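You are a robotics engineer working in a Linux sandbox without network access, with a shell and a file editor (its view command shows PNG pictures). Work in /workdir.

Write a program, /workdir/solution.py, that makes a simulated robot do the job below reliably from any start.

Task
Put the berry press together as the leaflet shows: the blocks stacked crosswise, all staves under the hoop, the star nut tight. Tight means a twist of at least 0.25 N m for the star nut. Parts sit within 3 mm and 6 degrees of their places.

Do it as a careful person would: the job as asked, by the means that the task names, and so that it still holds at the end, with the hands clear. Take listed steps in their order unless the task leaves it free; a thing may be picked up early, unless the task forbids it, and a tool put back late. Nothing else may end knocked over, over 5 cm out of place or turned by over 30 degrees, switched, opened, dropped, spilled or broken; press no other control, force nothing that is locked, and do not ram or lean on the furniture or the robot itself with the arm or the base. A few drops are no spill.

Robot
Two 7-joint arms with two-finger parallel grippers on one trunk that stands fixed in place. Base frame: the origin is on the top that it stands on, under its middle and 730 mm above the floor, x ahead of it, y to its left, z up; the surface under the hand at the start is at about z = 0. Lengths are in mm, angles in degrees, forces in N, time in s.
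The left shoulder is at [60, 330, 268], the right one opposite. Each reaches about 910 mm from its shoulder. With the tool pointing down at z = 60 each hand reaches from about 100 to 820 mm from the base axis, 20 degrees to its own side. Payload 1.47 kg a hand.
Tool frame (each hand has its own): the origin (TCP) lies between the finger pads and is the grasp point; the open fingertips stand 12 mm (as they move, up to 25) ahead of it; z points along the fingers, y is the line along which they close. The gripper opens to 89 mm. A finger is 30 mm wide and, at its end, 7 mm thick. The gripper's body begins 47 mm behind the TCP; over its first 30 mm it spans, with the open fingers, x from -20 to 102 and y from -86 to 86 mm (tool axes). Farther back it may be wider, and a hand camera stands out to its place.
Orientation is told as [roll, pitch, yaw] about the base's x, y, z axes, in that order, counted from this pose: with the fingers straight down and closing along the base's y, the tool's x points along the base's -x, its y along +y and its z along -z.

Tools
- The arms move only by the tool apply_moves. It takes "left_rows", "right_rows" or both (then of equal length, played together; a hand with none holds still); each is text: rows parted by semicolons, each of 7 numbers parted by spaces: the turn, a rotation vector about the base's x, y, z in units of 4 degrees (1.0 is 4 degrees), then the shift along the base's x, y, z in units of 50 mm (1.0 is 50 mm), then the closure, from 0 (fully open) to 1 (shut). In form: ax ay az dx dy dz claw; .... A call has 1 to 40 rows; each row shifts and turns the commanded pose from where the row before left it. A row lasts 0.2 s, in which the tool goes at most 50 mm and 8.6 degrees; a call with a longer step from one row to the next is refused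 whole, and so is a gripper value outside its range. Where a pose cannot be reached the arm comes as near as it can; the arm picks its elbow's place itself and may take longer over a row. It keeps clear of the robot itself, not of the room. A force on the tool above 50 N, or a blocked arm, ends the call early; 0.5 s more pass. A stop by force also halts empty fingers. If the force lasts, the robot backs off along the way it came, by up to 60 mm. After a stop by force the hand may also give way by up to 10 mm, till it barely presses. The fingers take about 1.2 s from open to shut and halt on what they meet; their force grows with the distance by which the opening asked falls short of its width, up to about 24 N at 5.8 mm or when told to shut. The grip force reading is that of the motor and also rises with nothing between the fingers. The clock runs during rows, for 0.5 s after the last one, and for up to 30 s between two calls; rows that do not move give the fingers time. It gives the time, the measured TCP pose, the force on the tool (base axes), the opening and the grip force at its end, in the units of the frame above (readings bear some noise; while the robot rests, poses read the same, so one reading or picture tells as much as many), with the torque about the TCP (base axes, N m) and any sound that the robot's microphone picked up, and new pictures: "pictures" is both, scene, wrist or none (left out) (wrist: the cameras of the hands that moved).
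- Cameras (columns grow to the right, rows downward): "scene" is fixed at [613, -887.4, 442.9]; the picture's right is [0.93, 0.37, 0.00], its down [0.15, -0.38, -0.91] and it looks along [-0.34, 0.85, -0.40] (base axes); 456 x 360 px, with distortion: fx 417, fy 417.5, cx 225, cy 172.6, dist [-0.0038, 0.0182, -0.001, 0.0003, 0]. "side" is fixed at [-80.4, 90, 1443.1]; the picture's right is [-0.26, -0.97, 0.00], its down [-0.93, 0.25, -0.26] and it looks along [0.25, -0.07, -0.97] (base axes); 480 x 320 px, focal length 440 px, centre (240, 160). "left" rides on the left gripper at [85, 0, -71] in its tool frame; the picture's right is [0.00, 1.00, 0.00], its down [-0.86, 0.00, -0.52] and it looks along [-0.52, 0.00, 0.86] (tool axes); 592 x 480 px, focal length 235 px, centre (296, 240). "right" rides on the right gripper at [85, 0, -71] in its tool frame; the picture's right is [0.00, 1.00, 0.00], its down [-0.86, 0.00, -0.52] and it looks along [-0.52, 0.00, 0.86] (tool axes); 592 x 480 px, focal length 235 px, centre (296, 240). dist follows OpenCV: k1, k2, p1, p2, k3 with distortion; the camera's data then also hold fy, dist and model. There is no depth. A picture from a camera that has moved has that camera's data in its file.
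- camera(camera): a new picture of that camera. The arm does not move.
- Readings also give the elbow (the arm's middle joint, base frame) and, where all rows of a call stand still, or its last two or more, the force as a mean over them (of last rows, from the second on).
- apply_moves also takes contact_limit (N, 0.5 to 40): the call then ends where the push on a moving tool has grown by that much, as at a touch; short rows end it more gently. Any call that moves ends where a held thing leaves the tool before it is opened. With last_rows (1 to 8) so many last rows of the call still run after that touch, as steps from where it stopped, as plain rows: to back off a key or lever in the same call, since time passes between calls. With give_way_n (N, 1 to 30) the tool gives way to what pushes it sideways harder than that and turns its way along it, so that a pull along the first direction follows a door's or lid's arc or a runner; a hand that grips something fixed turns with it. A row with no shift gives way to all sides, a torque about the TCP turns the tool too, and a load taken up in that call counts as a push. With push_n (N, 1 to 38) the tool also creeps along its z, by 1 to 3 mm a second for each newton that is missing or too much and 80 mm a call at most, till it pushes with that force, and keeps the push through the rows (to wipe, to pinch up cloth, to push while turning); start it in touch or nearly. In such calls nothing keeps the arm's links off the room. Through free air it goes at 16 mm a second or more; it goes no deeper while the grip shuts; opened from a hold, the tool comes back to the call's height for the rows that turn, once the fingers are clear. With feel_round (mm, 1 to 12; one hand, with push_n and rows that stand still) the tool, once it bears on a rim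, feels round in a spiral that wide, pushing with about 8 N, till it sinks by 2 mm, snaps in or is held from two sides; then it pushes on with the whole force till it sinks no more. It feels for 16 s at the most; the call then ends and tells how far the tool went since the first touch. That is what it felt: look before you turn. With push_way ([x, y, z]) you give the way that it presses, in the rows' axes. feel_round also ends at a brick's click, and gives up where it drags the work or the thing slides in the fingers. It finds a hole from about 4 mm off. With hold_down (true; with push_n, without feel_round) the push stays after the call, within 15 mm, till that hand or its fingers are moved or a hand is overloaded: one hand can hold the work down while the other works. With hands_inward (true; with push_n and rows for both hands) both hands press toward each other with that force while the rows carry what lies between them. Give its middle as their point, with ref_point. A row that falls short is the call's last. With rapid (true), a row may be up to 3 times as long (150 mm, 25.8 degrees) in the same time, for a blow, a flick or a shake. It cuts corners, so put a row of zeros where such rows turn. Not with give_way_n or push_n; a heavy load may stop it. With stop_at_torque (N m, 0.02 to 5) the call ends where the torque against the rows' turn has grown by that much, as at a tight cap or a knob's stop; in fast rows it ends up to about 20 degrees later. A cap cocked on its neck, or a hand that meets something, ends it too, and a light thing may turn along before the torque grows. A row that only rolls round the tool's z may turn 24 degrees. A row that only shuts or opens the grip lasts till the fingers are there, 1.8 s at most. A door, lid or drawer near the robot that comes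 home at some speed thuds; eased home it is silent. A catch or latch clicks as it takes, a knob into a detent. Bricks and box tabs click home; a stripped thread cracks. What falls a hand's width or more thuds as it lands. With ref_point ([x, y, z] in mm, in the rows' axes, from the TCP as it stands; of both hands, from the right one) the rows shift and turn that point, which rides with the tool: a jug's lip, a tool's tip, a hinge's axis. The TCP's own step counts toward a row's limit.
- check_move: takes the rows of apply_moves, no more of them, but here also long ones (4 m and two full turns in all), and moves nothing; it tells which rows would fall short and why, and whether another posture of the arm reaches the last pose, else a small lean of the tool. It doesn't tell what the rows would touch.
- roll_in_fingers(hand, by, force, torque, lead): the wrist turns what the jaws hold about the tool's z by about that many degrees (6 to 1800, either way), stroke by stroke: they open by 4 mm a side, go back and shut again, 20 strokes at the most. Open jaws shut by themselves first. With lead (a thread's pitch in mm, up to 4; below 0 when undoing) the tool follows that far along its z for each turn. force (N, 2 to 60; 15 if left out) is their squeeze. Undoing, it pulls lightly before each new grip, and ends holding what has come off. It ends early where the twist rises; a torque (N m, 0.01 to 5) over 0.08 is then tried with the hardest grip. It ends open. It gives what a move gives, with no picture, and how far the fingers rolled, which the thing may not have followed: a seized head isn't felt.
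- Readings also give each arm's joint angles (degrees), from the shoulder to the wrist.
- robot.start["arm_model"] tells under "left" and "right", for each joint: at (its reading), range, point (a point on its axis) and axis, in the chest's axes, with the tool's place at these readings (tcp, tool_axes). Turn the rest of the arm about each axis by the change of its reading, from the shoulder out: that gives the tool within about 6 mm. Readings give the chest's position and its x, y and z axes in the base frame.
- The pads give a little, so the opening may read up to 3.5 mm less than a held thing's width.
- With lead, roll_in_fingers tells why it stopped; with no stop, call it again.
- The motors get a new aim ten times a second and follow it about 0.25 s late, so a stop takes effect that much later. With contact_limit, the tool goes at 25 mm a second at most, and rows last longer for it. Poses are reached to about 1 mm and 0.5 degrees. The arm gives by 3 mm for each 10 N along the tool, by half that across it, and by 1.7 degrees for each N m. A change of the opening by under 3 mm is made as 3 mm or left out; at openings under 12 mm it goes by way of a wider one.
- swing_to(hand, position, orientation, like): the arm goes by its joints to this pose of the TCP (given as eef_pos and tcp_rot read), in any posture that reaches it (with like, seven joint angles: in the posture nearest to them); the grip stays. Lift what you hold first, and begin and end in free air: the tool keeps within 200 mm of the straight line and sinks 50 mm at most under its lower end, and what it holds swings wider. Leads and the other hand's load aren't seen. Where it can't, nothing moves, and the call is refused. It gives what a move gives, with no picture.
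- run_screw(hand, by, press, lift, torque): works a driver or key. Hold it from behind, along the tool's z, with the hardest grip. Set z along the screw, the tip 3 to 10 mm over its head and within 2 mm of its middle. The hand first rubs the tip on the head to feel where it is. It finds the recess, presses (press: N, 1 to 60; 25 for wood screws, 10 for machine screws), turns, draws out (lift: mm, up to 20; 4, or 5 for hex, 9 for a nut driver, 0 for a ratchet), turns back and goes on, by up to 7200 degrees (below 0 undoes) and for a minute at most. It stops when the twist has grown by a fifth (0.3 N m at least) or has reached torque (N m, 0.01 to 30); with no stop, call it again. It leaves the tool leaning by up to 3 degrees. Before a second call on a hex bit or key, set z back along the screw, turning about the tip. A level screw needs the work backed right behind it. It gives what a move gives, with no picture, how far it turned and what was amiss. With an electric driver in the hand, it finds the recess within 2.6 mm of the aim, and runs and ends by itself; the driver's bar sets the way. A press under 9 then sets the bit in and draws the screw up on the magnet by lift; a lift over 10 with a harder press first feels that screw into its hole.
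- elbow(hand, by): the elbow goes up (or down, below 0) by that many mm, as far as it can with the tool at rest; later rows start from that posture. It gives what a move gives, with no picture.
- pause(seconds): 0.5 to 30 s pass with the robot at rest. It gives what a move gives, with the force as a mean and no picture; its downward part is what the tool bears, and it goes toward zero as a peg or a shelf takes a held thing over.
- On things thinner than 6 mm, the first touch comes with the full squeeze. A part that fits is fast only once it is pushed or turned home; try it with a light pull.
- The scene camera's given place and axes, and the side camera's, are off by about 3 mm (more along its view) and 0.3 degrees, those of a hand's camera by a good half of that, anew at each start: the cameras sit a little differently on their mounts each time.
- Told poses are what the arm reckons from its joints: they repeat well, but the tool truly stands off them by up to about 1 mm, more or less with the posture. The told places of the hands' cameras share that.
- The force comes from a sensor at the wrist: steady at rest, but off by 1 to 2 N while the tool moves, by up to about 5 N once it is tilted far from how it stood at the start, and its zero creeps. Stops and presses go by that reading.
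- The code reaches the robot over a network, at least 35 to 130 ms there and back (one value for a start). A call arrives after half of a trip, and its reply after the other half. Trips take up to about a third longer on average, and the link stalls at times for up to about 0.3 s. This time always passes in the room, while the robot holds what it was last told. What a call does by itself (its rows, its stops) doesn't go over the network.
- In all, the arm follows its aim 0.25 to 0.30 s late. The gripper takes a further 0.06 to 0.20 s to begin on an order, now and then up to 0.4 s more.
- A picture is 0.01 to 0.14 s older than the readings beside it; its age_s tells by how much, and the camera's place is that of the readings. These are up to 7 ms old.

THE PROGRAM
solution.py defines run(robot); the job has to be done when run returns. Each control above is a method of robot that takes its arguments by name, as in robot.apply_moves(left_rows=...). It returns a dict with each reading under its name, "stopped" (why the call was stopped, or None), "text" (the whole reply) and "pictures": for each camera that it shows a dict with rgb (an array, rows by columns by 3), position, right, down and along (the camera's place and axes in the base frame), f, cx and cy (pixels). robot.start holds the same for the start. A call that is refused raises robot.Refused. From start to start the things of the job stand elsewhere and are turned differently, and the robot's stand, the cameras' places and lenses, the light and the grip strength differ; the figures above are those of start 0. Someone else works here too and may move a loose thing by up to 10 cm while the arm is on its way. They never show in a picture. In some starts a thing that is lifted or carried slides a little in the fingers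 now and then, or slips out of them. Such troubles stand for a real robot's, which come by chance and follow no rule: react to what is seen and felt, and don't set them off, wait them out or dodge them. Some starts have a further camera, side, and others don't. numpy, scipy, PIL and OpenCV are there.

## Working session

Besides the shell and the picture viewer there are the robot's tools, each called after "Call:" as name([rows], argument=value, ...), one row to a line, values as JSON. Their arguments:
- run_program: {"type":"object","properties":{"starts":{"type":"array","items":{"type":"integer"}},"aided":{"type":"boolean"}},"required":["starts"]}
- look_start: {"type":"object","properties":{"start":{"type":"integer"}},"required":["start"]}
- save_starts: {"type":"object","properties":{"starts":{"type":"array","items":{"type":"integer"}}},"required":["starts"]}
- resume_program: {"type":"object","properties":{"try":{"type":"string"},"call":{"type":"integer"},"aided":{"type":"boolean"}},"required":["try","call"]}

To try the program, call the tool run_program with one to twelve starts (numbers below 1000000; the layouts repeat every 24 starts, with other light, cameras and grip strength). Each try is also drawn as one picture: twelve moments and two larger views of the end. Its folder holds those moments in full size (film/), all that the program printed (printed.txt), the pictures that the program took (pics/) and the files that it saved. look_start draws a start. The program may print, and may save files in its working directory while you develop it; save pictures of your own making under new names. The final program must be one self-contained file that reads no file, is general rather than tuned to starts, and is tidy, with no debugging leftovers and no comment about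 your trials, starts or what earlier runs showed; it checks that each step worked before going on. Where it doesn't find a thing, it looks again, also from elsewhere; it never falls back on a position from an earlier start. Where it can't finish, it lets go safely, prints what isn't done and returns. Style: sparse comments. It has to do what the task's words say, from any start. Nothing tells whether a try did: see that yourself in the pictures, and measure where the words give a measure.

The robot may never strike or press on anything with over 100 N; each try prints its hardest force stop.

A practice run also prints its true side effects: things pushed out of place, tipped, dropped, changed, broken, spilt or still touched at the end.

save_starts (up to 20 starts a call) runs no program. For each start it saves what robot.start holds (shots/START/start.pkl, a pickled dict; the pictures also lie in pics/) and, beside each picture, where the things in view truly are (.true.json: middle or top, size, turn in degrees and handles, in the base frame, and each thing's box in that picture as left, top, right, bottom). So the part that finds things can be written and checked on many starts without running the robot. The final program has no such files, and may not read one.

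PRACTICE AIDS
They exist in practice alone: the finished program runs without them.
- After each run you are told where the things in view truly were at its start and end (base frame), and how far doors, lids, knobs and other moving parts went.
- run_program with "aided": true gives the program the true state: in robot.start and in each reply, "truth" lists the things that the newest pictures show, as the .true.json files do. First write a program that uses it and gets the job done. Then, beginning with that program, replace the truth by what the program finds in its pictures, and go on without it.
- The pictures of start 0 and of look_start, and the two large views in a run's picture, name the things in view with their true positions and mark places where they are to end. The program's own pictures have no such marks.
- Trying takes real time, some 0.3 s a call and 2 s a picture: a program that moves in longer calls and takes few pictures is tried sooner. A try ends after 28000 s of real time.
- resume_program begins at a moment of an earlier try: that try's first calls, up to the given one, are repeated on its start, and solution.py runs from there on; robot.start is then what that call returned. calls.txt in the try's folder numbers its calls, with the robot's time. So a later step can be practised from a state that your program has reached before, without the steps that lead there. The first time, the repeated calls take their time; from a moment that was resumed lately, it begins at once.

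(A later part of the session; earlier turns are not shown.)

```bash
cd /workdir; cat src/c_shapes.py src/d_vision.py
```

```text
# ---------------------------------------------------------------- shapes

MAT, MAT_HALF = 8.0, vec(163.5, 419)
SLOT_RADIUS, SLOT_FLOOR, RING_TOP, SPINDLE_TOP = 64.0, 28.2, 43.0, 125.3


class Shape:
    """A thing's edges (to see it), skin points (to keep clear of it) and inner boxes (which hide others)."""

    def __init__(self, name, count=1, hues=None, convincing=0.5):
        self.name, self.count, self.hues, self.convincing = name, count, hues, convincing
        self.points, self.tangents, self.skin = np.empty((3, 0, 3))
        self.faces, self.solids = np.empty((2, 0, 2, 3))
        self.smooth = np.empty(0, bool)

    def line(self, start, end, faces, step, smooth=False):
        count = max(1, round(norm(end - start) / step))
        self.points = np.r_[self.points, start + np.outer((np.arange(count) + 0.5) / count, end - start)]
        self.tangents = np.r_[self.tangents, [unit(end - start)] * count]
        self.faces = np.r_[self.faces, [faces] * count]
        self.smooth = np.r_[self.smooth, [smooth] * count]

    def wall(self, corners, low, high, step=5.0):
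        """A round wall, which shows an edge only where it turns away from the eye."""
        outward = unit(np.cross(np.roll(corners, -1, 0) - corners, EZ))
        for corner, faces in zip(corners, zip(np.roll(outward, 1, 0), outward)):
            self.line(corner + low * EZ, corner + high * EZ, faces, step, smooth=True)
        return self

    def outline(self, corners, z, step=6.0, up=EZ, closed=True):
        """A level edge that runs with the material on its left."""
        corners = corners + z * EZ
        for a, b in list(zip(corners, np.roll(corners, -1, 0)))[:None if closed else -1]:
            outward = unit(np.cross(b - a, EZ))
            self.line(a, b, (up, outward), step)
        return self

    def pad(self, corners, low, high, step=4.0):
        """Skin on the walls and the top of a convex prism."""
        middle = corners.mean(0)
        rim = np.concatenate([np.linspace(a, b, int(norm(b - a) / step) + 1, endpoint=False)
                              for a, b in zip(corners, np.roll(corners, -1, 0))])
        walls = [rim + z * EZ for z in np.linspace(low, high, int((high - low) / step / 1.5) + 2)]
        rings = np.linspace(0, 1, int(norm(rim - middle).min() / step / 2) + 1, endpoint=False)
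        top = [middle + share * (rim[::2] - middle) + high * EZ for share in rings]
        self.skin = np.concatenate([self.skin, *walls, *top])
        return self

    def rings(self, radii, z):
        self.skin = np.concatenate([self.skin] + [circle(radius, step=4) + z * EZ for radius in radii])
        return self

    def solid(self, half_x, half_y, low, high, x=0.0, y=0.0):
        self.solids = np.r_[self.solids, [[(x, y, (low + high) / 2), (half_x, half_y, (high - low) / 2)]]]
        return self

    def middle(self):
        return (self.skin.min(0) + self.skin.max(0)) / 2

    def radius(self):
        return norm(self.skin - self.middle).max()

    def core(self):
        """Points a little under the skin."""
        inside = self.middle + np.clip(self.skin - self.middle, -self.inset, self.inset)
        return inside[::1 + len(inside) // 300]

    def inset(self):
        return np.maximum(np.ptp(self.skin, axis=0) / 2 - 3, 0)

    def box(self, size, step=7.0, skin_step=4.0, rounding=0.6):
        self.half = vec(*size) / 2
        x, y, z = self.half - rounding
        corners = oblong(x, y)
        self.outline(corners, z, step).outline(corners, -z, step, up=-EZ)
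        for corner in corners:
            self.line(corner - z * EZ, corner + z * EZ, np.diag(np.sign(corner))[:2], step)
        x, y, z = self.half
        return self.pad(oblong(x, y), -z, z, skin_step).solid(x, y, -z, z)


def oblong(x, y):
    return vec((x, y, 0), (-x, y, 0), (-x, -y, 0), (x, -y, 0))


def circle(radius, first=0.0, last=360.0, step=5.0):
    count = max(12, int(np.radians(abs(last - first)) * radius / step))
    return polar(radius, np.linspace(first, last, count, endpoint=abs(last - first) < 360))


def make_press():
    press = Shape('base', convincing=0.3)
    press.outline(circle(79.1, step=8), RING_TOP, 8).outline(polar(54.2, np.arange(360, 0, -18)), RING_TOP, 9)
    for k in range(10):
        slot = flat(0, 0, 0, 36 * k)(oblong(6.35, 15.9)[::-1] + SLOT_RADIUS * EX)
        press.outline(slot, RING_TOP, 7)
    press.outline(circle(97.2, -168, 168, 8), 41.2, 8, closed=False)
    press.outline(circle(91.7, 168, -168, 8), 41.2, 8, closed=False)
    for side in (-1, 1):
        wall = oblong(12, 2) + vec(-109, 15.5 * side, 0)
        press.outline(wall, 41.2, 4).pad(wall, 25, 42)
    press.wall(circle(4.9), 50, SPINDLE_TOP - 2, 8).outline(circle(4.8), SPINDLE_TOP).pad(circle(5), SLOT_FLOOR, SPINDLE_TOP)
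    press.pad(circle(97), 10, SLOT_FLOOR).rings((54, 62, 70, 79, 92, 97), RING_TOP).rings((54, 97), 36)
    return press.solid(68, 68, 15, SLOT_FLOOR)


def make_plate():
    arc = circle(50.7, 1, 179)
    notch = vec((-14.9, 0.7, 0), (-5.7, 12.15, 0), (5.7, 12.15, 0), (14.9, 0.7, 0))
    outline = np.r_[arc, notch]
    return Shape('half plate', 2, convincing=0.46).outline(outline, 16).outline(outline, 0, 7, up=-EZ).pad(arc, 0, 16).solid(32, 12, 0, 16, y=25)


def make_nut():
    angles = np.arange(0, 360, 7.5)
    lobes = polar(22.9 + 1.83 * np.cos(np.radians(6 * angles)), angles)
    nut = Shape('star nut', convincing=0.35).outline(lobes, 46).outline(lobes, 30.5, up=-EZ).outline(circle(13, step=4), 0, up=-EZ)
    nut.wall(circle(13, step=4), 1, 21, 4).wall(polar(24.6, np.arange(0, 360, 60)), 32, 45, 4)
    return nut.pad(lobes, 28, 47).pad(circle(13), 0, 28).solid(15, 15, 28, 47)


def make_rack():
    rack = Shape('rack', 2, convincing=0.42).box((270, 32, 20), 10, rounding=0)
    for k in range(-2, 3):
        rack.outline(oblong(16.5, 6.7)[::-1] + 54 * k * EX, 10, 8)
    return rack


PRESS, PLATE, NUT, RACK = make_press(), make_plate(), make_nut(), make_rack()
STRAINER = Shape('strainer').outline(circle(52), 3).outline(circle(10.6, step=3), 19).outline(circle(6.1)[::-1], 19)
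STRAINER.pad(circle(52), 0, 3).pad(circle(10.6), 3, 19).solid(36, 36, 0, 3)
DISC = Shape('thrust disc').outline(circle(29, step=3), 10).outline(circle(29, step=4), 0, up=-EZ)
DISC.outline(circle(8)[::-1], 10).pad(circle(29), 0, 10).solid(20, 20, 0, 10)
HOOP = Shape('hoop').outline(circle(77.6), 18).outline(circle(56.5)[::-1], 18).outline(circle(77.6, step=8), 0, 8, up=-EZ)
HOOP.rings([77.6], 0).rings([77.6], 9).rings((56.5, 67, 77.6), 18)
BLOCK = Shape('block', 4, (4, 35)).box((74, 22, 26), 6)
STAVE = Shape('stave', 10, (22, 80), 0.53).box((31, 12, 100), 6, rounding=0.75)
BOARD = Shape('leaflet', convincing=0.42).box((420, 305, 4), 12, 10, 0).solid(210, 150, -80, 1)
BOARD_SLOPE = 60.0
UNDERLAY = Shape('mat', convincing=0.3).outline(oblong(*MAT_HALF), MAT, 15)
UNDERLAY.skin = Shape('rim').outline(oblong(*MAT_HALF), MAT, 4).points



def make_stand():
    """The robot's camera mast and the feet of its arms."""
    stand = Shape('stand').pad(circle(46), 0, 55).pad(oblong(74, 26) - 6 * EX, 60, 105, 6).pad(circle(30) - 30 * EX, 100, 300, 8)
    for y in (-330, 330):
        stand.pad(circle(64) + (60, y, 0), 0, 13).pad(circle(50) + (60, y, 0), 13, 150, 6)
        stand.pad(circle(60) + (60, y, 0), 150, 330, 8).solid(42, 42, 14, 300, 60, y)
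    return stand.solid(32, 32, 0, 85).solid(74, 26, 85, 104, -6)


STAND = make_stand()


class Thing:
    def __init__(self, shape, pose, score=0.0):
        self.shape, self.pose, self.score = shape, pose, score
        self.seat, self.moves, self.level = None, 0, False

    @property
    def skin(self):
        return self.pose(self.shape.skin)

    @property
    def middle(self):
        return self.pose(self.shape.middle)


def hand_boxes(opening):
    """Middles and half sizes of the boxes that enclose the gripper; the first four are the fingers."""
    gap, tip = opening / 2, reach(opening)
    spans = [((-15, side * gap, tip - back), (15, side * (gap + thick), tip - front))
             for front, back, thick in ((0, 10, 7), (10, 40, 12)) for side in (-1, 1)]
    spans += [((-15, side * min(gap, 20), -60), (15, side * (gap + thick), tip - front))
              for front, thick in ((40, 24), (55, 41)) for side in (-1, 1)]
    spans += [((-20, -53, -72), (26, 53, -47)), ((-28, -53, -85), (30, 53, -72)), ((-38, -53, -160), (38, 53, -85)),
              ((-58, -18, -115), (-35, 18, -80)), ((70, -15, -98), (104, 15, -60)), ((35, -8, -125), (85, 8, -85))]
    spans = np.array(spans, float)
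    return spans.mean(1), np.abs(spans[:, 1] - spans[:, 0]) / 2


CORNERS = np.array(list(itertools.product((-1, 1), repeat=3)), float)


def hand_corners(opening):
    middles, halves = hand_boxes(opening)
    return middles[:, None] + halves[:, None] * CORNERS
# ---------------------------------------------------------------- vision

BINS = 12
NOISE = 4.0


class Mount:
    """How a hand camera sits, against the place that is told for it."""

    SPREAD = vec(1.5, 1.5, 2.5, 0.2, 0.2, 0.2)

    def __init__(self):
        self.error, self.white = np.zeros(6), np.ones(3)

    @property
    def pose(self):
        return Pose(self.error[:3], from_rotvec(self.error[3:]))


class View:
    def __init__(self, picture, mount, tool, opening):
        self.told = Pose(picture['position'], np.c_[picture['right'], picture['down'], picture['along']])
        self.f, self.centre = picture['f'], vec(picture['cx'], picture['cy']) - 0.5
        self.mount, self.tool = mount, tool
        self.rgb = np.ascontiguousarray(picture['rgb'])
        self.free = np.pad(np.ones(np.subtract(self.rgb.shape[:2], 10), bool), 5)
        self.mask(*tool(hand_corners(opening)[:10]))

    @property
    def pose(self):
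        return self.told @ self.mount.pose

    def project(self, points):
        p = self.pose.local(points)
        return self.centre + self.f * p[..., :2] / np.maximum(p[..., 2:], 1)

    def shows(self, points):
        u, v = np.clip(self.project(points).round(), 0, vec(*self.free.shape[::-1]) - 1).astype(int).T
        return self.free[v, u] & (norm(self.pose.t - points) < 600)

    def colours(self, points):
        u, v = self.project(points).round().astype(int).T
        return self.image[v, u]

    def rays(self, pixels):
        return np.c_[(pixels - self.centre) / self.f, np.ones(len(pixels))] @ self.pose.R.T

    def mask(self, *bodies):
        """Leaves out what these convex bodies hide."""
        covered = np.zeros(self.free.shape, np.uint8)
        for points in bodies:
            cv2.fillConvexPoly(covered, cv2.convexHull(self.project(points).round().astype(np.int32)), 1)
        self.free &= cv2.dilate(covered, np.ones((5, 5), np.uint8)) == 0

    def image(self):
        return cv2.GaussianBlur(self.rgb.astype(np.float32), (0, 0), 0.6)

    def edges(self):
        """For each direction, how much an edge is at or near each pixel."""
        image = cv2.GaussianBlur(self.image, (0, 0), 0.6)
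        gx, gy = (cv2.Scharr(image, cv2.CV_32F, k, 1 - k, scale=1 / 32) for k in (1, 0))
        xx, yy, xy = (cv2.GaussianBlur(v[..., 0] + v[..., 1] + v[..., 2], (0, 0), 0.6) for v in (gx * gx, gy * gy, gx * gy))
        across, power = np.arctan2(2 * xy, xx - yy) / 2, np.hypot(2 * xy, xx - yy)
        v, u = np.indices(power.shape, np.float32)
        du, dv = np.cos(across), np.sin(across)
        ridge = power / (power + NOISE ** 2)
        for side in (-1, 1):
            ridge *= power >= cv2.remap(power, u + side * du, v + side * dv, cv2.INTER_LINEAR)
        ridge, across = (255 * ridge).astype(np.uint8), (np.degrees(across) % 180).astype(np.uint8)
        maps = []
        for k in range(BINS):
            agreement = 255 * np.sin(np.radians(np.arange(256) + 0.5) - k * np.pi / BINS) ** 16
            thin = cv2.multiply(ridge, cv2.LUT(across, agreement.astype(np.uint8)), scale=1 / 255)
            for share in (0.95, 0.7, 0.5):
                thin = np.maximum(thin, cv2.convertScaleAbs(cv2.dilate(thin, np.ones((3, 3), np.uint8)), alpha=share))
            maps.append(thin)
        return np.array(maps)

    def segments(self):
        """Straight edges, each as the rays through its two ends."""
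        found = [cv2.createLineSegmentDetector(quant=1.2).detect(self.rgb[..., k].copy())[0] for k in (0, 1)]
        ends = np.concatenate([f.reshape(-1, 2, 2) for f in found if f is not None] + [np.empty((0, 2, 2))])
        u, v = ends.mean(1).astype(int).T
        ends = ends[(norm(ends[:, 0] - ends[:, 1]) > 18) & self.free[v, u]]
        twin = np.triu(np.abs(ends[:, None] - ends).max((2, 3)) < 2.5, 1).any(0)
        return self.rays(ends[~twin].reshape(-1, 2)).reshape(-1, 2, 3)


def support(views, points, tangents, faces=None, smooth=None):
    """Edge evidence for these edge elements, summed over the views, and the number of views that show each."""
    total, seen = np.zeros((2, len(points)), np.float32)
    points, tangents = points.astype(np.float32), tangents.astype(np.float32)
    for view in views:
        camera = view.pose
        R, ray = camera.R.astype(np.float32), points - camera.t.astype(np.float32)
        x, y, z = (ray @ R).T
        z = np.maximum(z, 1)
        u, v = x / z * view.f + np.float32(view.centre[0] + 0.5), y / z * view.f + np.float32(view.centre[1] + 0.5)
        rows, columns = view.free.shape
        i = np.flatnonzero((u > 0) & (u < columns) & (v > 0) & (v < rows) & (z < 520))
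        i = i[view.free[v[i].astype(int), u[i].astype(int)]]
        if faces is not None:
            first, second = np.einsum('nkj,nj->kn', faces[i], ray[i]) < 0
            i = i[np.where(smooth[i], first ^ second, first | second)]
        a, b, c = (tangents[i] @ R).T
        direction = np.arctan2(b - y[i] / z[i] * c, a - x[i] / z[i] * c)
        total[i] += view.edges[np.rint(direction * (BINS / np.pi)).astype(int) % BINS, v[i].astype(int), u[i].astype(int)]
        seen[i] += 1
    return total / 255, seen


def rough_scores(views, shape, t, R, stride=1):
    pick = slice(None, None, stride)
    scores = []
    for k in range(0, len(t), 2000):
        back = R[k:k + 2000].transpose(0, 2, 1).astype(np.float32)
        points, tangents = shape.points[pick] @ back + t[k:k + 2000, None], shape.tangents[pick] @ back
        faces = shape.faces[pick].reshape(-1, 3).astype(np.float32) @ back
        smooth = np.tile(shape.smooth[pick], len(back))
        total, seen = support(views, points.reshape(-1, 3), tangents.reshape(-1, 3), faces.reshape(-1, 2, 3), smooth)
        size = points.shape[1]
        scores.append(total.reshape(-1, size).sum(1) / (seen.reshape(-1, size).sum(1) + size / 4))
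    return np.concatenate(scores) if scores else np.empty(0)


def hidden(eyes, points, things):
    """Which of the points the things hide from the eye that goes with each."""
    result = np.zeros(len(points), bool)
    for thing in things:
        start, way = thing.pose.local(points), (eyes - points) @ thing.pose.R
        way = np.where(np.abs(way) < 1e-6, 1e-6, way)
        for middle, half in thing.shape.solids:
            a, b = (middle - half - start) / way, (middle + half - start) / way
            near, far = np.minimum(a, b).max(1), np.maximum(a, b).min(1)
            result |= (near < far) & (far > 0.01) & (near < 1)
    return result


def around(thing, others):
    return [o for o in others if o is not thing and norm(o.pose.t - thing.pose.t) < 220 + o.shape.radius]


class Match:
    """A thing's edge points that the views should show, and the picture edges found next to them."""

    def __init__(self, thing, views, others=()):
        self.thing, self.views = thing, views
        shape, pose = thing.shape, thing.pose
        points, faces = pose(shape.points), shape.faces @ pose.R.T
        self.cameras = [view.pose for view in views]
        chosen = []
        for k, (view, camera) in enumerate(zip(views, self.cameras)):
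            facing = np.einsum('nkj,nj->nk', faces, unit(camera.t - points))
            ok = view.shows(points) & np.where(shape.smooth, facing.prod(1) < 0, facing.max(1) > 0.05)
            ok &= np.abs(np.sum(unit(camera.t - points) * (shape.tangents @ pose.R.T), 1)) < 0.96
            chosen.append(np.c_[np.full(ok.sum(), k), np.flatnonzero(ok)])
        self.view, self.index = np.concatenate(chosen).T
        eyes = np.array([camera.t for camera in self.cameras])
        clear = ~hidden(eyes[self.view], points[self.index], around(thing, others))
        self.view, self.index = self.view[clear], self.index[clear]

    def measure(self, span):
        """Seeks the edges up to span pixels off; sets their offsets, weights and pull on the points."""
        shape, pose = self.thing.shape, self.thing.pose
        R = np.array([camera.R for camera in self.cameras])[self.view]
        f = vec(*(view.f for view in self.views))[self.view, None]
        self.points = pose(shape.points[self.index])
        self.local = p = np.einsum('nj,njk->nk', self.points - np.array([c.t for c in self.cameras])[self.view], R)
        t = np.einsum('nj,njk->nk', shape.tangents[self.index] @ pose.R.T, R)
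        xy = p[:, :2] / p[:, 2:]
        along = unit(t[:, :2] - xy * t[:, 2:])
        across = along[:, ::-1] * (-1, 1)
        self.local_pull = np.c_[across, -np.sum(across * xy, 1)] * f / p[:, 2:]
        self.pull = np.einsum('njk,nk->nj', R, self.local_pull)
        steps = np.arange(-int(2 * span) - 4, int(2 * span) + 5) / 2
        spots = f * xy + np.array([view.centre for view in self.views])[self.view]
        grid = spots[:, None, None] + vec(-1.5, 0, 1.5)[:, None, None] * along[:, None, None] + steps[:, None] * across[:, None, None]
        grid = grid.astype(np.float32)
        patch = np.empty((len(p), 3, len(steps), 3), np.float32)
        for k in np.unique(self.view):
            mine = self.view == k
            strip = cv2.remap(self.views[k].image, grid[mine].reshape(mine.sum(), -1, 2), None, cv2.INTER_LINEAR)
            patch[mine] = strip.reshape(mine.sum(), 3, -1, 3)
        profile = patch.mean(1)
        slope = np.sum(((profile[:, 3:] - profile[:, :-3]) / 1.5) ** 2, 2)
        drift = np.sum(((patch[:, 2] - patch[:, 0]) / 3) ** 2, 2)[:, 2:-3]
        before, peak, after = slope[:, :-2], slope[:, 1:-1], slope[:, 2:]
        offsets = steps[2:-3] + 0.25 + 0.25 * np.clip((after - before) / (2 * peak - before - after + 1e-6), -1, 1)
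        quality = peak / (peak + 4 * drift + NOISE ** 2) * ((peak >= before) & (peak > after))
        liking = quality * (peak + 1) ** 0.1 / (1 + (offsets / (0.6 * span)) ** 2)
        best = np.arange(len(p)), liking.argmax(1)
        self.offset, self.quality = offsets[best], quality[best]
        self.weight = self.quality / (1 + (self.offset / (0.4 * span)) ** 2) ** (1 if span > 2.5 else 2)
        self.closeness = (quality / (1 + (offsets / 1.1) ** 4)).max(1)
        return self

    def jacobian(self):
        return np.c_[self.pull, np.radians(np.cross(self.points - self.thing.pose.t, self.pull))]

    @property
    def score(self):
        return self.closeness.sum() / (len(self.closeness) + 15)

    @property
    def coverage(self):
        return len(self.index) / np.sum(~self.thing.shape.smooth)


ANY = vec(20, 20, 20, 20, 20, 20)
LEVEL = vec(20, 20, 5, 0.01, 0.01, 20)
SLIDING = vec(3, 3, 0.01, 0.01, 0.01, 1)
EDGE_SPREAD = 1.0


def fit(thing, views, others=(), spread=ANY, spans=(6, 6, 4, 4, 3, 2, 2), axes=np.eye(3)):
    """Moves the thing onto its edges, as far as the spread (mm and degrees about the axes) lets it."""
    origin, frame = thing.pose, np.kron(np.eye(2), axes)
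    prior = frame @ np.diag(spread ** -2.0) @ frame.T
    for k, span in enumerate(spans):
        if k % 3 == 0:
            match = Match(thing, views, others)
        if len(match.index) < 10:
            break
        J, weight = match.measure(span).jacobian(), match.weight / EDGE_SPREAD ** 2
        moved = np.r_[thing.pose.t - origin.t, rotvec(thing.pose.R @ origin.R.T)]
        step = np.linalg.solve(J.T * weight @ J + prior + 0.02 * np.eye(6), J.T * weight @ match.offset - prior @ moved)
        thing.pose = Pose(thing.pose.t + step[:3], from_rotvec(step[3:]) @ thing.pose.R)
    return rate(thing, views, others)


def rate(thing, views, others=()):
    match = Match(thing, views, others)
    thing.score = match.measure(2).score * tint(thing, views, others) if len(match.index) else 0.0
    return match


def tint(thing, views, others):
    """The share of the thing's inside that has its hue in the pictures."""
    if thing.shape.hues is None:
        return 1.0
    points, eyes, places, colours = thing.pose(thing.shape.core[::7]), [], [], []
    for view in views:
        shown = points[view.shows(points)]
        eyes.append(np.broadcast_to(view.pose.t, shown.shape))
        places.append(shown)
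        colours.append(view.colours(shown) / view.mount.white)
    r, g, b = np.concatenate(colours)[~hidden(np.concatenate(eyes), np.concatenate(places), around(thing, others))].T
    hue = np.degrees(np.arctan2(g - b, r - g))
    right = (hue > thing.shape.hues[0]) & (hue < thing.shape.hues[1]) & (r - b > 0.07 * (r + g + b))
    return min(1.0, right.sum() / (0.9 * len(right) + 1))


def calibrate(things, views, others, spreads):
    """Fits the things and the cameras' mounts together."""
    mounts = list({id(view.mount): view.mount for view in views}.values())
    owner = np.array([mounts.index(view.mount) for view in views])
    prior = np.concatenate([Mount.SPREAD] * len(mounts) + spreads) ** -2.0
    for span in (5, 4, 3, 3, 2, 2, 2):
        H, g = np.diag(prior), np.zeros(len(prior))
        g[:6 * len(mounts)] = -prior[:6 * len(mounts)] * np.concatenate([m.error for m in mounts])
        for k, thing in enumerate(things, len(mounts)):
            match = Match(thing, views, others)
            if not len(match.index):
                continue
            J = np.zeros((len(match.index), len(prior)))
            J[:, 6 * k:6 * k + 6] = match.measure(span).jacobian()
            camera = -np.c_[match.local_pull, np.radians(np.cross(match.local, match.local_pull))]
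            for m in range(len(mounts)):
                J[:, 6 * m:6 * m + 6] = camera * (owner[match.view] == m)[:, None]
            H += J.T * match.weight @ J
            g += J.T * match.weight @ match.offset
        steps = np.linalg.solve(H, g).reshape(-1, 6)
        for mount, step in zip(mounts, steps):
            mount.error += step
        for thing, step in zip(things, steps[len(mounts):]):
            thing.pose = Pose(thing.pose.t + step[:3], from_rotvec(step[3:]) @ thing.pose.R)


def balance(views, mat):
    """Takes the grey mat as each camera's white."""
    points = mat.pose(vec(*itertools.product(range(-140, 141, 20), range(-400, 401, 20), [MAT])))
    for mount in {view.mount for view in views}:
        colours = np.concatenate([view.colours(points[view.shows(points)]) for view in views if view.mount is mount]) + 1
        shares = colours / colours.mean(1, keepdims=True)
        mount.white = np.median(shares[np.ptp(shares, axis=1) < 0.35], 0)
```

```bash
cd /workdir; cat src/e_search.py src/g_scene.py src/h_pilot.py
```

```text
# ---------------------------------------------------------------- finding things

def edge_lines(views, region, top):
    """Straight edges in space, from pairs of views and borne out by the others."""
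    low, high = np.r_[region[0], -6], np.r_[region[1], top]
    eyes = np.array([view.pose.t for view in views])
    lines, owners = [], []
    for a, view in enumerate(views):
        rays = view.segments
        apart = norm(eyes - eyes[a])
        for b in [b for b in np.argsort(apart) if apart[b] > 40][:7]:
            other = views[b].segments
            planes = unit(np.cross(other[:, 0], other[:, 1]))
            depth = (planes @ (eyes[b] - eyes[a])) / (rays @ planes.T + 1e-9)
            height = eyes[a, 2] + depth * rays[:, :, 2:]
            crossing = np.abs(unit(np.cross(rays[:, 0], rays[:, 1])) @ planes.T) < 0.985
            i, j = np.nonzero(((height > low[2]) & (height < top) & (depth > 0)).all(1) & crossing)
            ends = eyes[a] + depth[i, :, j][..., None] * rays[i]
            first, last = unit(other[j, 0]), unit(other[j, 1])
            place = np.einsum('nkj,nj->nk', unit(ends - eyes[b]) - first[:, None], last - first) / norm(last - first)[:, None] ** 2
            shared = np.minimum(place.max(1), 1) - np.maximum(place.min(1), 0)
            keep = (shared > 0.6 * np.maximum(np.ptp(place, axis=1), 1)) & ((ends > low) & (ends < high)).all((1, 2))
            keep &= norm(ends[:, 0] - ends[:, 1]) > 35
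            lines.append(ends[keep])
            owners.append(a * 10000 + i[keep])
    lines, owners = np.concatenate(lines + [np.empty((0, 2, 3))]), np.concatenate(owners + [[]])
    way = lines[:, 1] - lines[:, 0]
    points = lines[:, :1] + np.linspace(0.08, 0.92, 8)[:, None] * way[:, None]
    total, seen = support(views, points.reshape(-1, 3), np.repeat(unit(way), 8, 0))
    score = total.reshape(-1, 8).sum(1) / (seen.reshape(-1, 8).sum(1) + 8)
    order = np.argsort(-score)
    order = order[np.sort(np.unique(owners[order], return_index=True)[1])]
    kept = np.empty((0, 2, 3))
    for line in lines[order[score[order] > 0.3]]:
        if not (np.minimum(norm(kept - line).max(1), norm(kept - line[::-1]).max(1)) < 5).any():
            kept = np.r_[kept, [line]]
    return kept


def box_seeds(views, shape, lines):
    """For each line, the best pose of a box that has it as a long edge."""
    long_axis = int(shape.half.argmax())
    axes = np.roll(np.eye(3), -long_axis, 1)
    length, wide, thick = shape.half @ axes
    lengths = norm(lines[:, 1] - lines[:, 0])
    t, R, owners = [], [], []
    for k in np.flatnonzero((lengths > 0.9 * length) & (lengths < 2.2 * length)):
        start, end = lines[k]
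        d = unit(end - start)
        u = unit(np.cross(d, EZ if abs(d[2]) < 0.9 else EX))
        across = polar(1, np.arange(0, 360, 10)) @ np.array([u, np.cross(d, u), d])
        frames = np.stack([np.tile(d, (36, 1)), across, np.cross(d, across)], 2)
        middles = [(start + end) / 2] if lengths[k] > 2 * length - 8 else [start + d * length, end - d * length]
        for middle, side in itertools.product(middles, (-1, 1)):
            centres = middle + frames @ vec(0, wide, side * thick)
            lowest = centres[:, 2] - np.abs(frames[:, 2]) @ (length, wide, thick)
            rests = (lowest > -6) & (lowest < 45)
            t.append(centres[rests])
            R.append(frames[rests] @ axes.T)
            owners.append(np.full(rests.sum(), k))
    if not t:
        return []
    t, R, owners = np.concatenate(t), np.concatenate(R), np.concatenate(owners)
    scores = rough_scores(views, shape, t, R, stride=5)
    order = np.argsort(-scores)
    order = order[np.sort(np.unique(owners[order], return_index=True)[1])]
    return [Thing(shape, Pose(t[k], R[k]), scores[k]) for k in order]


def board_seeds(views, lines):
    seeds = []
    for start, end in lines:
        uphill = unit(end - start) * np.sign(end[2] - start[2])
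        if abs(90 - angle(uphill, EZ) - BOARD_SLOPE) < 6 and norm(end - start) > 60:
            R = turn(EZ, heading(uphill) - 90) @ turn(EX, BOARD_SLOPE)
            foot = start + uphill * (3 - start[2]) / uphill[2]
            seeds += [Pose(foot + R @ (BOARD.half * (side, 1, -1)), R) for side in (-1, 1)]
    scores = rough_scores(views, BOARD, np.array([p.t for p in seeds]), np.array([p.R for p in seeds]))
    return [Thing(BOARD, pose, score) for pose, score in zip(seeds, scores)]


class Planes:
    """Evidence for level edges at given heights, on a grid over a region."""

    CELL, WAYS = 2.5, 8

    def __init__(self, views, region):
        self.views, self.maps = views, {}
        self.grid = np.stack(np.meshgrid(*(np.arange(a, b, self.CELL) for a, b in zip(*region)), [0.0], indexing='ij'), -1)[:, :, 0]

    def at(self, z):
        if z not in self.maps:
            points = self.grid.reshape(-1, 3) + z * EZ
            sums = [support(self.views, points, np.tile(polar(1, k * 180 / self.WAYS), (len(points), 1))) for k in range(self.WAYS)]
            self.maps[z] = np.array([total / (seen + 0.7) for total, seen in sums]).reshape(self.WAYS, *self.grid.shape[:2])
        return self.maps[z]

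    def seeds(self, shape, R, z, yaws, count):
        """The best poses of the shape, turned by R and then by each yaw, with its top outline at z."""
        points, tangents = shape.points @ R.T, shape.tangents @ R.T
        level = np.abs(tangents[:, 2]) < 0.1
        heights, numbers = np.unique(points[level, 2].round() + 1e-3, return_counts=True)
        top = heights[np.argmax(numbers + heights * 0.1)]
        pick = np.flatnonzero(level & (np.abs(points[:, 2] - top) < 3))
        pick = pick[::1 + len(pick) // 60]
        rim = int(norm(points[pick, :2]).max() / self.CELL) + 2
        evidence = np.pad(self.at(z), ((0, 0), (rim, rim), (rim, rim)))
        rows, columns = self.grid.shape[:2]
        scores = np.zeros((len(yaws), rows, columns), np.float32)
        for score, yaw in zip(scores, yaws):
            cells = np.rint(points[pick] @ turn(EZ, yaw).T / self.CELL).astype(int) + rim
            ways = np.rint((heading(tangents[pick].T) + yaw) * self.WAYS / 180).astype(int) % self.WAYS
            for (i, j, _), k in zip(cells, ways):
                score += evidence[k, i:i + rows, j:j + columns]
        best = scores.max(0) / len(pick)
        i, j = np.nonzero((best == cv2.dilate(best, np.ones((7, 7)))) & (best > 0.15))
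        return [Thing(shape, Pose(self.grid[i[k], j[k]] + (z - top) * EZ, turn(EZ, yaws[scores[:, i[k], j[k]].argmax()]) @ R), best[i[k], j[k]])
                for k in np.argsort(-best[i, j])[:count]]


def usual_rests(shape):
    """Turn, height of the top outline and yaws to try, for the ways in which the shape usually lies."""
    upright, half_turn = np.eye(3), np.arange(0, 180, 7.5)
    return {PRESS: [(upright, 50, np.arange(0, 36, 6))],
            UNDERLAY: [(upright, 8, np.arange(-10, 11))],
            RACK: [(upright, 26, np.arange(0, 180, 3))],
            STRAINER: [(upright, 8, [0])],
            DISC: [(upright, 16, [0]), (upright, 8, [0])],
            HOOP: [(upright, 26, [0]), (upright, 16, [0])],
            NUT: [(upright, 50, np.arange(0, 60, 10))],
            PLATE: [(upright, z, np.arange(0, 360, 7.5)) for z in (16, 26)],
            BLOCK: [(R, 26, half_turn) for R in (upright, turn(EX, 90))],
            STAVE: [(upright, 104, half_turn), (turn(EX, 90), 16, half_turn)]}[shape]


def odd_rests(shape):
    tilts = {NUT: (0, 75, 90, 180), STRAINER: (0, 15, 155), HOOP: (0, 15, 180), DISC: (0, 20, 90), PLATE: (0, 15)}
    return [turn(EY, tilt) for tilt in tilts.get(shape, ())]


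def overlap(a, b, depth=4.0):
    """Whether two things would have to pass through each other."""
    if UNDERLAY in (a.shape, b.shape):
        return a.shape is b.shape
    if norm(a.middle - b.middle) > a.shape.radius + b.shape.radius:
        return False
    if {a.shape, b.shape} == {RACK, STAVE} and abs(a.pose.R[2, 2] * b.pose.R[2, 2]) > 0.95:
        return False
    for first, second in ((a, b), (b, a)):
        points = second.pose.local(first.pose(first.shape.core))
        if any((box_distance(points - middle, half) < 3 - depth).any() for middle, half in second.shape.solids):
            return True
    return a.shape is b.shape and norm(a.middle - b.middle) < 9


def rests(thing):
    return thing.shape is UNDERLAY or -5 < thing.skin[:, 2].min() < 45


def alike(a, b):
    if norm(a.pose.t - b.pose.t) > 7:
        return False
    return (np.abs(np.sum(a.pose.R * b.pose.R, 0)) > 0.95).all()


def polish(thing, views, others):
    """Tries the poses next to this one in which a box matches nearly as well."""
    k = int(thing.shape.half.argmax())
    along, wide, thick = np.roll(np.eye(3), -k, 0)
    tries = [Pose(R=turn(along, a)) for a in (90, 25, -25)] + [Pose(5 * s * way) for s in (-1, 1) for way in (along, wide, thick)]
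    for change in tries:
        rival = Thing(thing.shape, thing.pose @ change)
        fit(rival, views, [o for o in others if o is not thing], spans=(5, 4, 3, 2, 2))
        if rival.score > thing.score + 0.01 and rests(rival):
            thing.pose, thing.score = rival.pose, rival.score


class Search:
    """Looks for things anywhere in a region that these views show."""

    def __init__(self, views, region):
        self.views, self.region = views, region
        self.planes = Planes(views, region)

    def lines(self):
        return edge_lines(self.views, self.region, 290)

    def seeds(self, shape):
        if shape is BOARD:
            return board_seeds(self.views, self.lines)
        seeds = [seed for R, z, yaws in usual_rests(shape) for seed in self.planes.seeds(shape, R, z, yaws, 20 * shape.count)]
        if shape in (BLOCK, STAVE):
            seeds += box_seeds(self.views, shape, self.lines[self.lines[:, :, 2].max(1) < 135])
        return seeds

    def stray_seeds(self, shape, known):
        """Poses, lying any way round, where there are edges that no known thing accounts for."""
        grid, busy = self.planes.grid, self.planes.at(20).max(0)
        taken = np.concatenate([t.pose(t.shape.points) if t.shape is UNDERLAY else t.skin for t in known])
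        busy = cv2.GaussianBlur(busy * (cKDTree(taken[:, :2]).query(grid[..., :2])[0] > 10), (0, 0), 6)
        i, j = np.nonzero(busy == cv2.dilate(busy, np.ones((17, 17))))
        turns = np.array([turn(EZ, yaw) @ R for R in odd_rests(shape) for yaw in range(0, 360, 15)])
        centres = -turns @ shape.middle
        centres[:, 2] = 4 - (turns[:, 2] @ shape.skin.T).min(1)
        steps = vec(*itertools.product(range(-16, 17, 4), range(-16, 17, 4), [0]))
        seeds = []
        for k in np.argsort(-busy[i, j])[:10]:
            spot = grid[i[k], j[k]]
            views = sorted((v for v in self.views if v.shows(spot[None])[0]), key=lambda v: norm(v.pose.t - spot))[:4]
            t, R = (spot + steps[:, None] + centres).reshape(-1, 3), np.tile(turns, (len(steps), 1, 1))
            scores = rough_scores(views, shape, t, R, 1 + len(shape.points) // 70)
            seeds += [Thing(shape, Pose(t[n], R[n]), scores[n]) for n in np.argsort(-scores)[:12]]
        return seeds

    def choose(self, seeds, count, known):
        """The best matches, count at the most, that leave room for the known things and each other."""
        tried, found = [], []
        for seed in sorted(seeds, key=lambda thing: -thing.score):
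            if len(tried) >= 10 + 12 * count or seed.score < 0.25:
                break
            crowd = sum(norm(seed.pose.t - other.pose.t) < 20 for other in tried)
            if crowd < 4 and not any(alike(seed, other) for other in tried) and not any(overlap(seed, other, 6) for other in known):
                tried.append(seed)
        for thing in tried:
            fit(thing, self.views, known, LEVEL if thing.shape in (PRESS, UNDERLAY) else ANY)
        tried = [t for t in tried if t.shape is BOARD or (t.pose.t[:2] == np.clip(t.pose.t[:2], *self.region)).all()]
        while len(found) < count:
            tried = [t for t in tried if t.score > 0.2 and rests(t) and not any(overlap(t, other) for other in found[-1:] or known)]
            for thing in tried:
                if found and norm(thing.pose.t - found[-1].pose.t) < 150:
                    rate(thing, self.views, known + found)
            best = max(tried, key=lambda thing: thing.score, default=None)
            if best is not None and best.shape in (BLOCK, STAVE):
                polish(best, self.views, known + found)
            if best is None or best.score < best.shape.convincing:
                break
            found.append(best)
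        return found

    def find(self, shape, count, known):
        found = self.choose(self.seeds(shape), count, known)
        if len(found) < count and odd_rests(shape):
            found += self.choose(self.stray_seeds(shape, known + found), count - len(found), known + found)
        return found
# ---------------------------------------------------------------- the scene

class Stage:
    """One step of the leaflet, with seats in the press's frame.

    A part is lined up at hover over its seat and let go no higher than drop. A guided one has to enter something.
    """

    def __init__(self, name, shape, seats, hover, drop=2.5, guided=True):
        self.name, self.shape, self.seats = name, shape, seats
        self.hover, self.drop, self.guided = hover, drop, guided


class Goal(Pose):
    """Where a part is let go over its seat."""

    def __init__(self, pose, stage, seat):
        super().__init__(pose.t + stage.drop * EZ, pose.R)
        self.stage, self.seat = stage, seat


BLOCK_OFFSET = 21.0
STAGES = [Stage('strainer', STRAINER, [flat(0, 0, SLOT_FLOOR)], 104, 4),
          Stage('half plates', PLATE, [flat(0, 0, 31.6, yaw) for yaw in (-90, 90)], 23, 9),
          Stage('lower blocks', BLOCK, [flat(0, y, 60.6) for y in both_ways(BLOCK_OFFSET)], 10, guided=False),
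          Stage('upper blocks', BLOCK, [flat(x, 0, 86.6, 90) for x in both_ways(BLOCK_OFFSET)], 10, guided=False),
          Stage('thrust disc', DISC, [flat(0, 0, 99.6)], 32, 5),
          Stage('staves', STAVE, [Pose(polar(SLOT_RADIUS, a, SLOT_FLOOR + 50), turn(EZ, a + 90)) for a in range(0, 360, 36)], 21, 5),
          Stage('hoop', HOOP, [flat(0, 0, SLOT_FLOOR + 85)], 22, 5),
          Stage('star nut', NUT, [flat(0, 0, 109.6)], 22, 14.5)]
PARTS = (HOOP, STRAINER, DISC, PLATE, NUT, BLOCK, STAVE)


class Scene:
    def __init__(self):
        self.things = [Thing(STAND, Pose())]

    def all(self, shape):
        return [thing for thing in self.things if thing.shape is shape]

    def missing(self, shape):
        return shape.count - len(self.all(shape))

    @property
    def press(self):
        return self.all(PRESS)[0]

    @property
    def mat(self):
        return self.all(UNDERLAY)[0]

    @property
    def parts(self):
        return [thing for thing in self.things if thing.shape in PARTS]

    def ground(self, points):
        return MAT * (np.abs(self.mat.pose.local(points)[..., :2]) < MAT_HALF).all(-1)

    def open_seats(self, stage):
        return [seat for seat in stage.seats if not any(thing.seat is seat for thing in self.things)]

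    def goals(self, stage):
        return [Goal(self.press.pose @ seat @ spin, stage, seat) for seat in self.open_seats(stage) for spin in SPINS[stage.shape]]

    def intruders(self, but=None):
        """The parts that lie in the press, but not in a seat; the topmost first."""
        inside = [thing for thing in self.parts
                  if not thing.seat and thing is not but and norm(self.press.pose.local(thing.skin)[:, :2]).min() < 82]
        return sorted(inside, key=lambda thing: -thing.middle[2])

    def shift_press(self, pose):
        change = pose @ self.press.pose.inv()
        for thing in self.things:
            if thing.seat or thing.shape is PRESS:
                thing.pose = change @ thing.pose
# ---------------------------------------------------------------- getting about

class Pilot:
    """Takes one arm at a time through free air, while the other waits out of the way."""

    DETOURS = vec((0, 0, 0), (0, 0, 50), (0, 0, 110), (-70, 0, 50), (70, 0, 50), (-70, 0, 130), (0, 0, 180))

    def __init__(self, planner):
        self.planner = planner

    @staticmethod
    def rise(arm):
        top = raised(arm.aim, arm.carried)
        if top.t[2] > arm.aim.t[2] + 8:
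            arm.go(top)

    def park(self, arm):
        self.rise(arm)
        self.swing(arm, arm.home, arm.home_joints)

    def make_way(self, arm):
        for other in self.planner.arms:
            if other is not arm:
                self.park(other)
        self.rise(arm)

    def fly(self, arm, pose, joints):
        self.make_way(arm)
        self.swing(arm, pose, joints)

    def visit(self, arm, pose):
        """Takes the empty hand to a pose in whatever posture; false if that is out of reach."""
        self.make_way(arm)
        points = self.planner.space(arm).points
        path = [arm.aim.toward(pose, share) for share in np.linspace(0.1, 0.9, 9)]
        if all(hand_gap(points, step, FULL_OPENING) > 20 for step in path) and arm.reaches(pose):
            arm.go(pose, pace=40)
            return True
        (joints,), (reached,) = arm.chain.solve([pose])
        if reached:
            self.swing(arm, pose, joints)
        return reached

    @staticmethod
    def clearance(space, start, end):
        """The room to spare when the joints turn evenly from one posture to the other."""
        arm = space.arm
        joints = np.linspace(start, end, 4 + int(np.abs(end - start).max() / 4))
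        t, R, _, _ = arm.chain.forward(joints)
        corners = hand_corners(arm.opening)
        skin = np.r_[corners.reshape(-1, 3), corners.mean(1), arm.carried[::15]] @ R.transpose(0, 2, 1) + t[:, None]
        gaps = np.array([space.tall.query(skin)[0].min(1), space.link_gap(joints), skin[..., 2].min(1)])
        wanted = np.minimum(vec(30, 20, CRUISE - 15), np.minimum(gaps[:, 0], gaps[:, -1]) - 4)
        return (gaps.min(1) - wanted).min()

    def swing(self, arm, pose, joints, depth=3):
        if max(arm.pose.gap(pose)) < 2:
            return
        space = self.planner.space(arm, [arm.load])
        if self.clearance(space, arm.joints, joints) >= 0 and arm.swing(pose, joints):
            return
        middle = (arm.joints + joints) / 2
        poses = [arm.chain.pose(middle).shifted(by) for by in self.DETOURS]
        vias = [(min(self.clearance(space, arm.joints, via), self.clearance(space, via, joints), 0), via_pose, via)
                for via_pose, via, reached in zip(poses, *arm.chain.solve(poses, middle)) if reached]
        if not depth or not vias:
            raise Trouble(f'no clear way for the {arm.name} arm')
        self.swing(arm, *max(vias, key=lambda via: via[0])[1:], depth - 1)
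        self.swing(arm, pose, joints, depth - 1)
```

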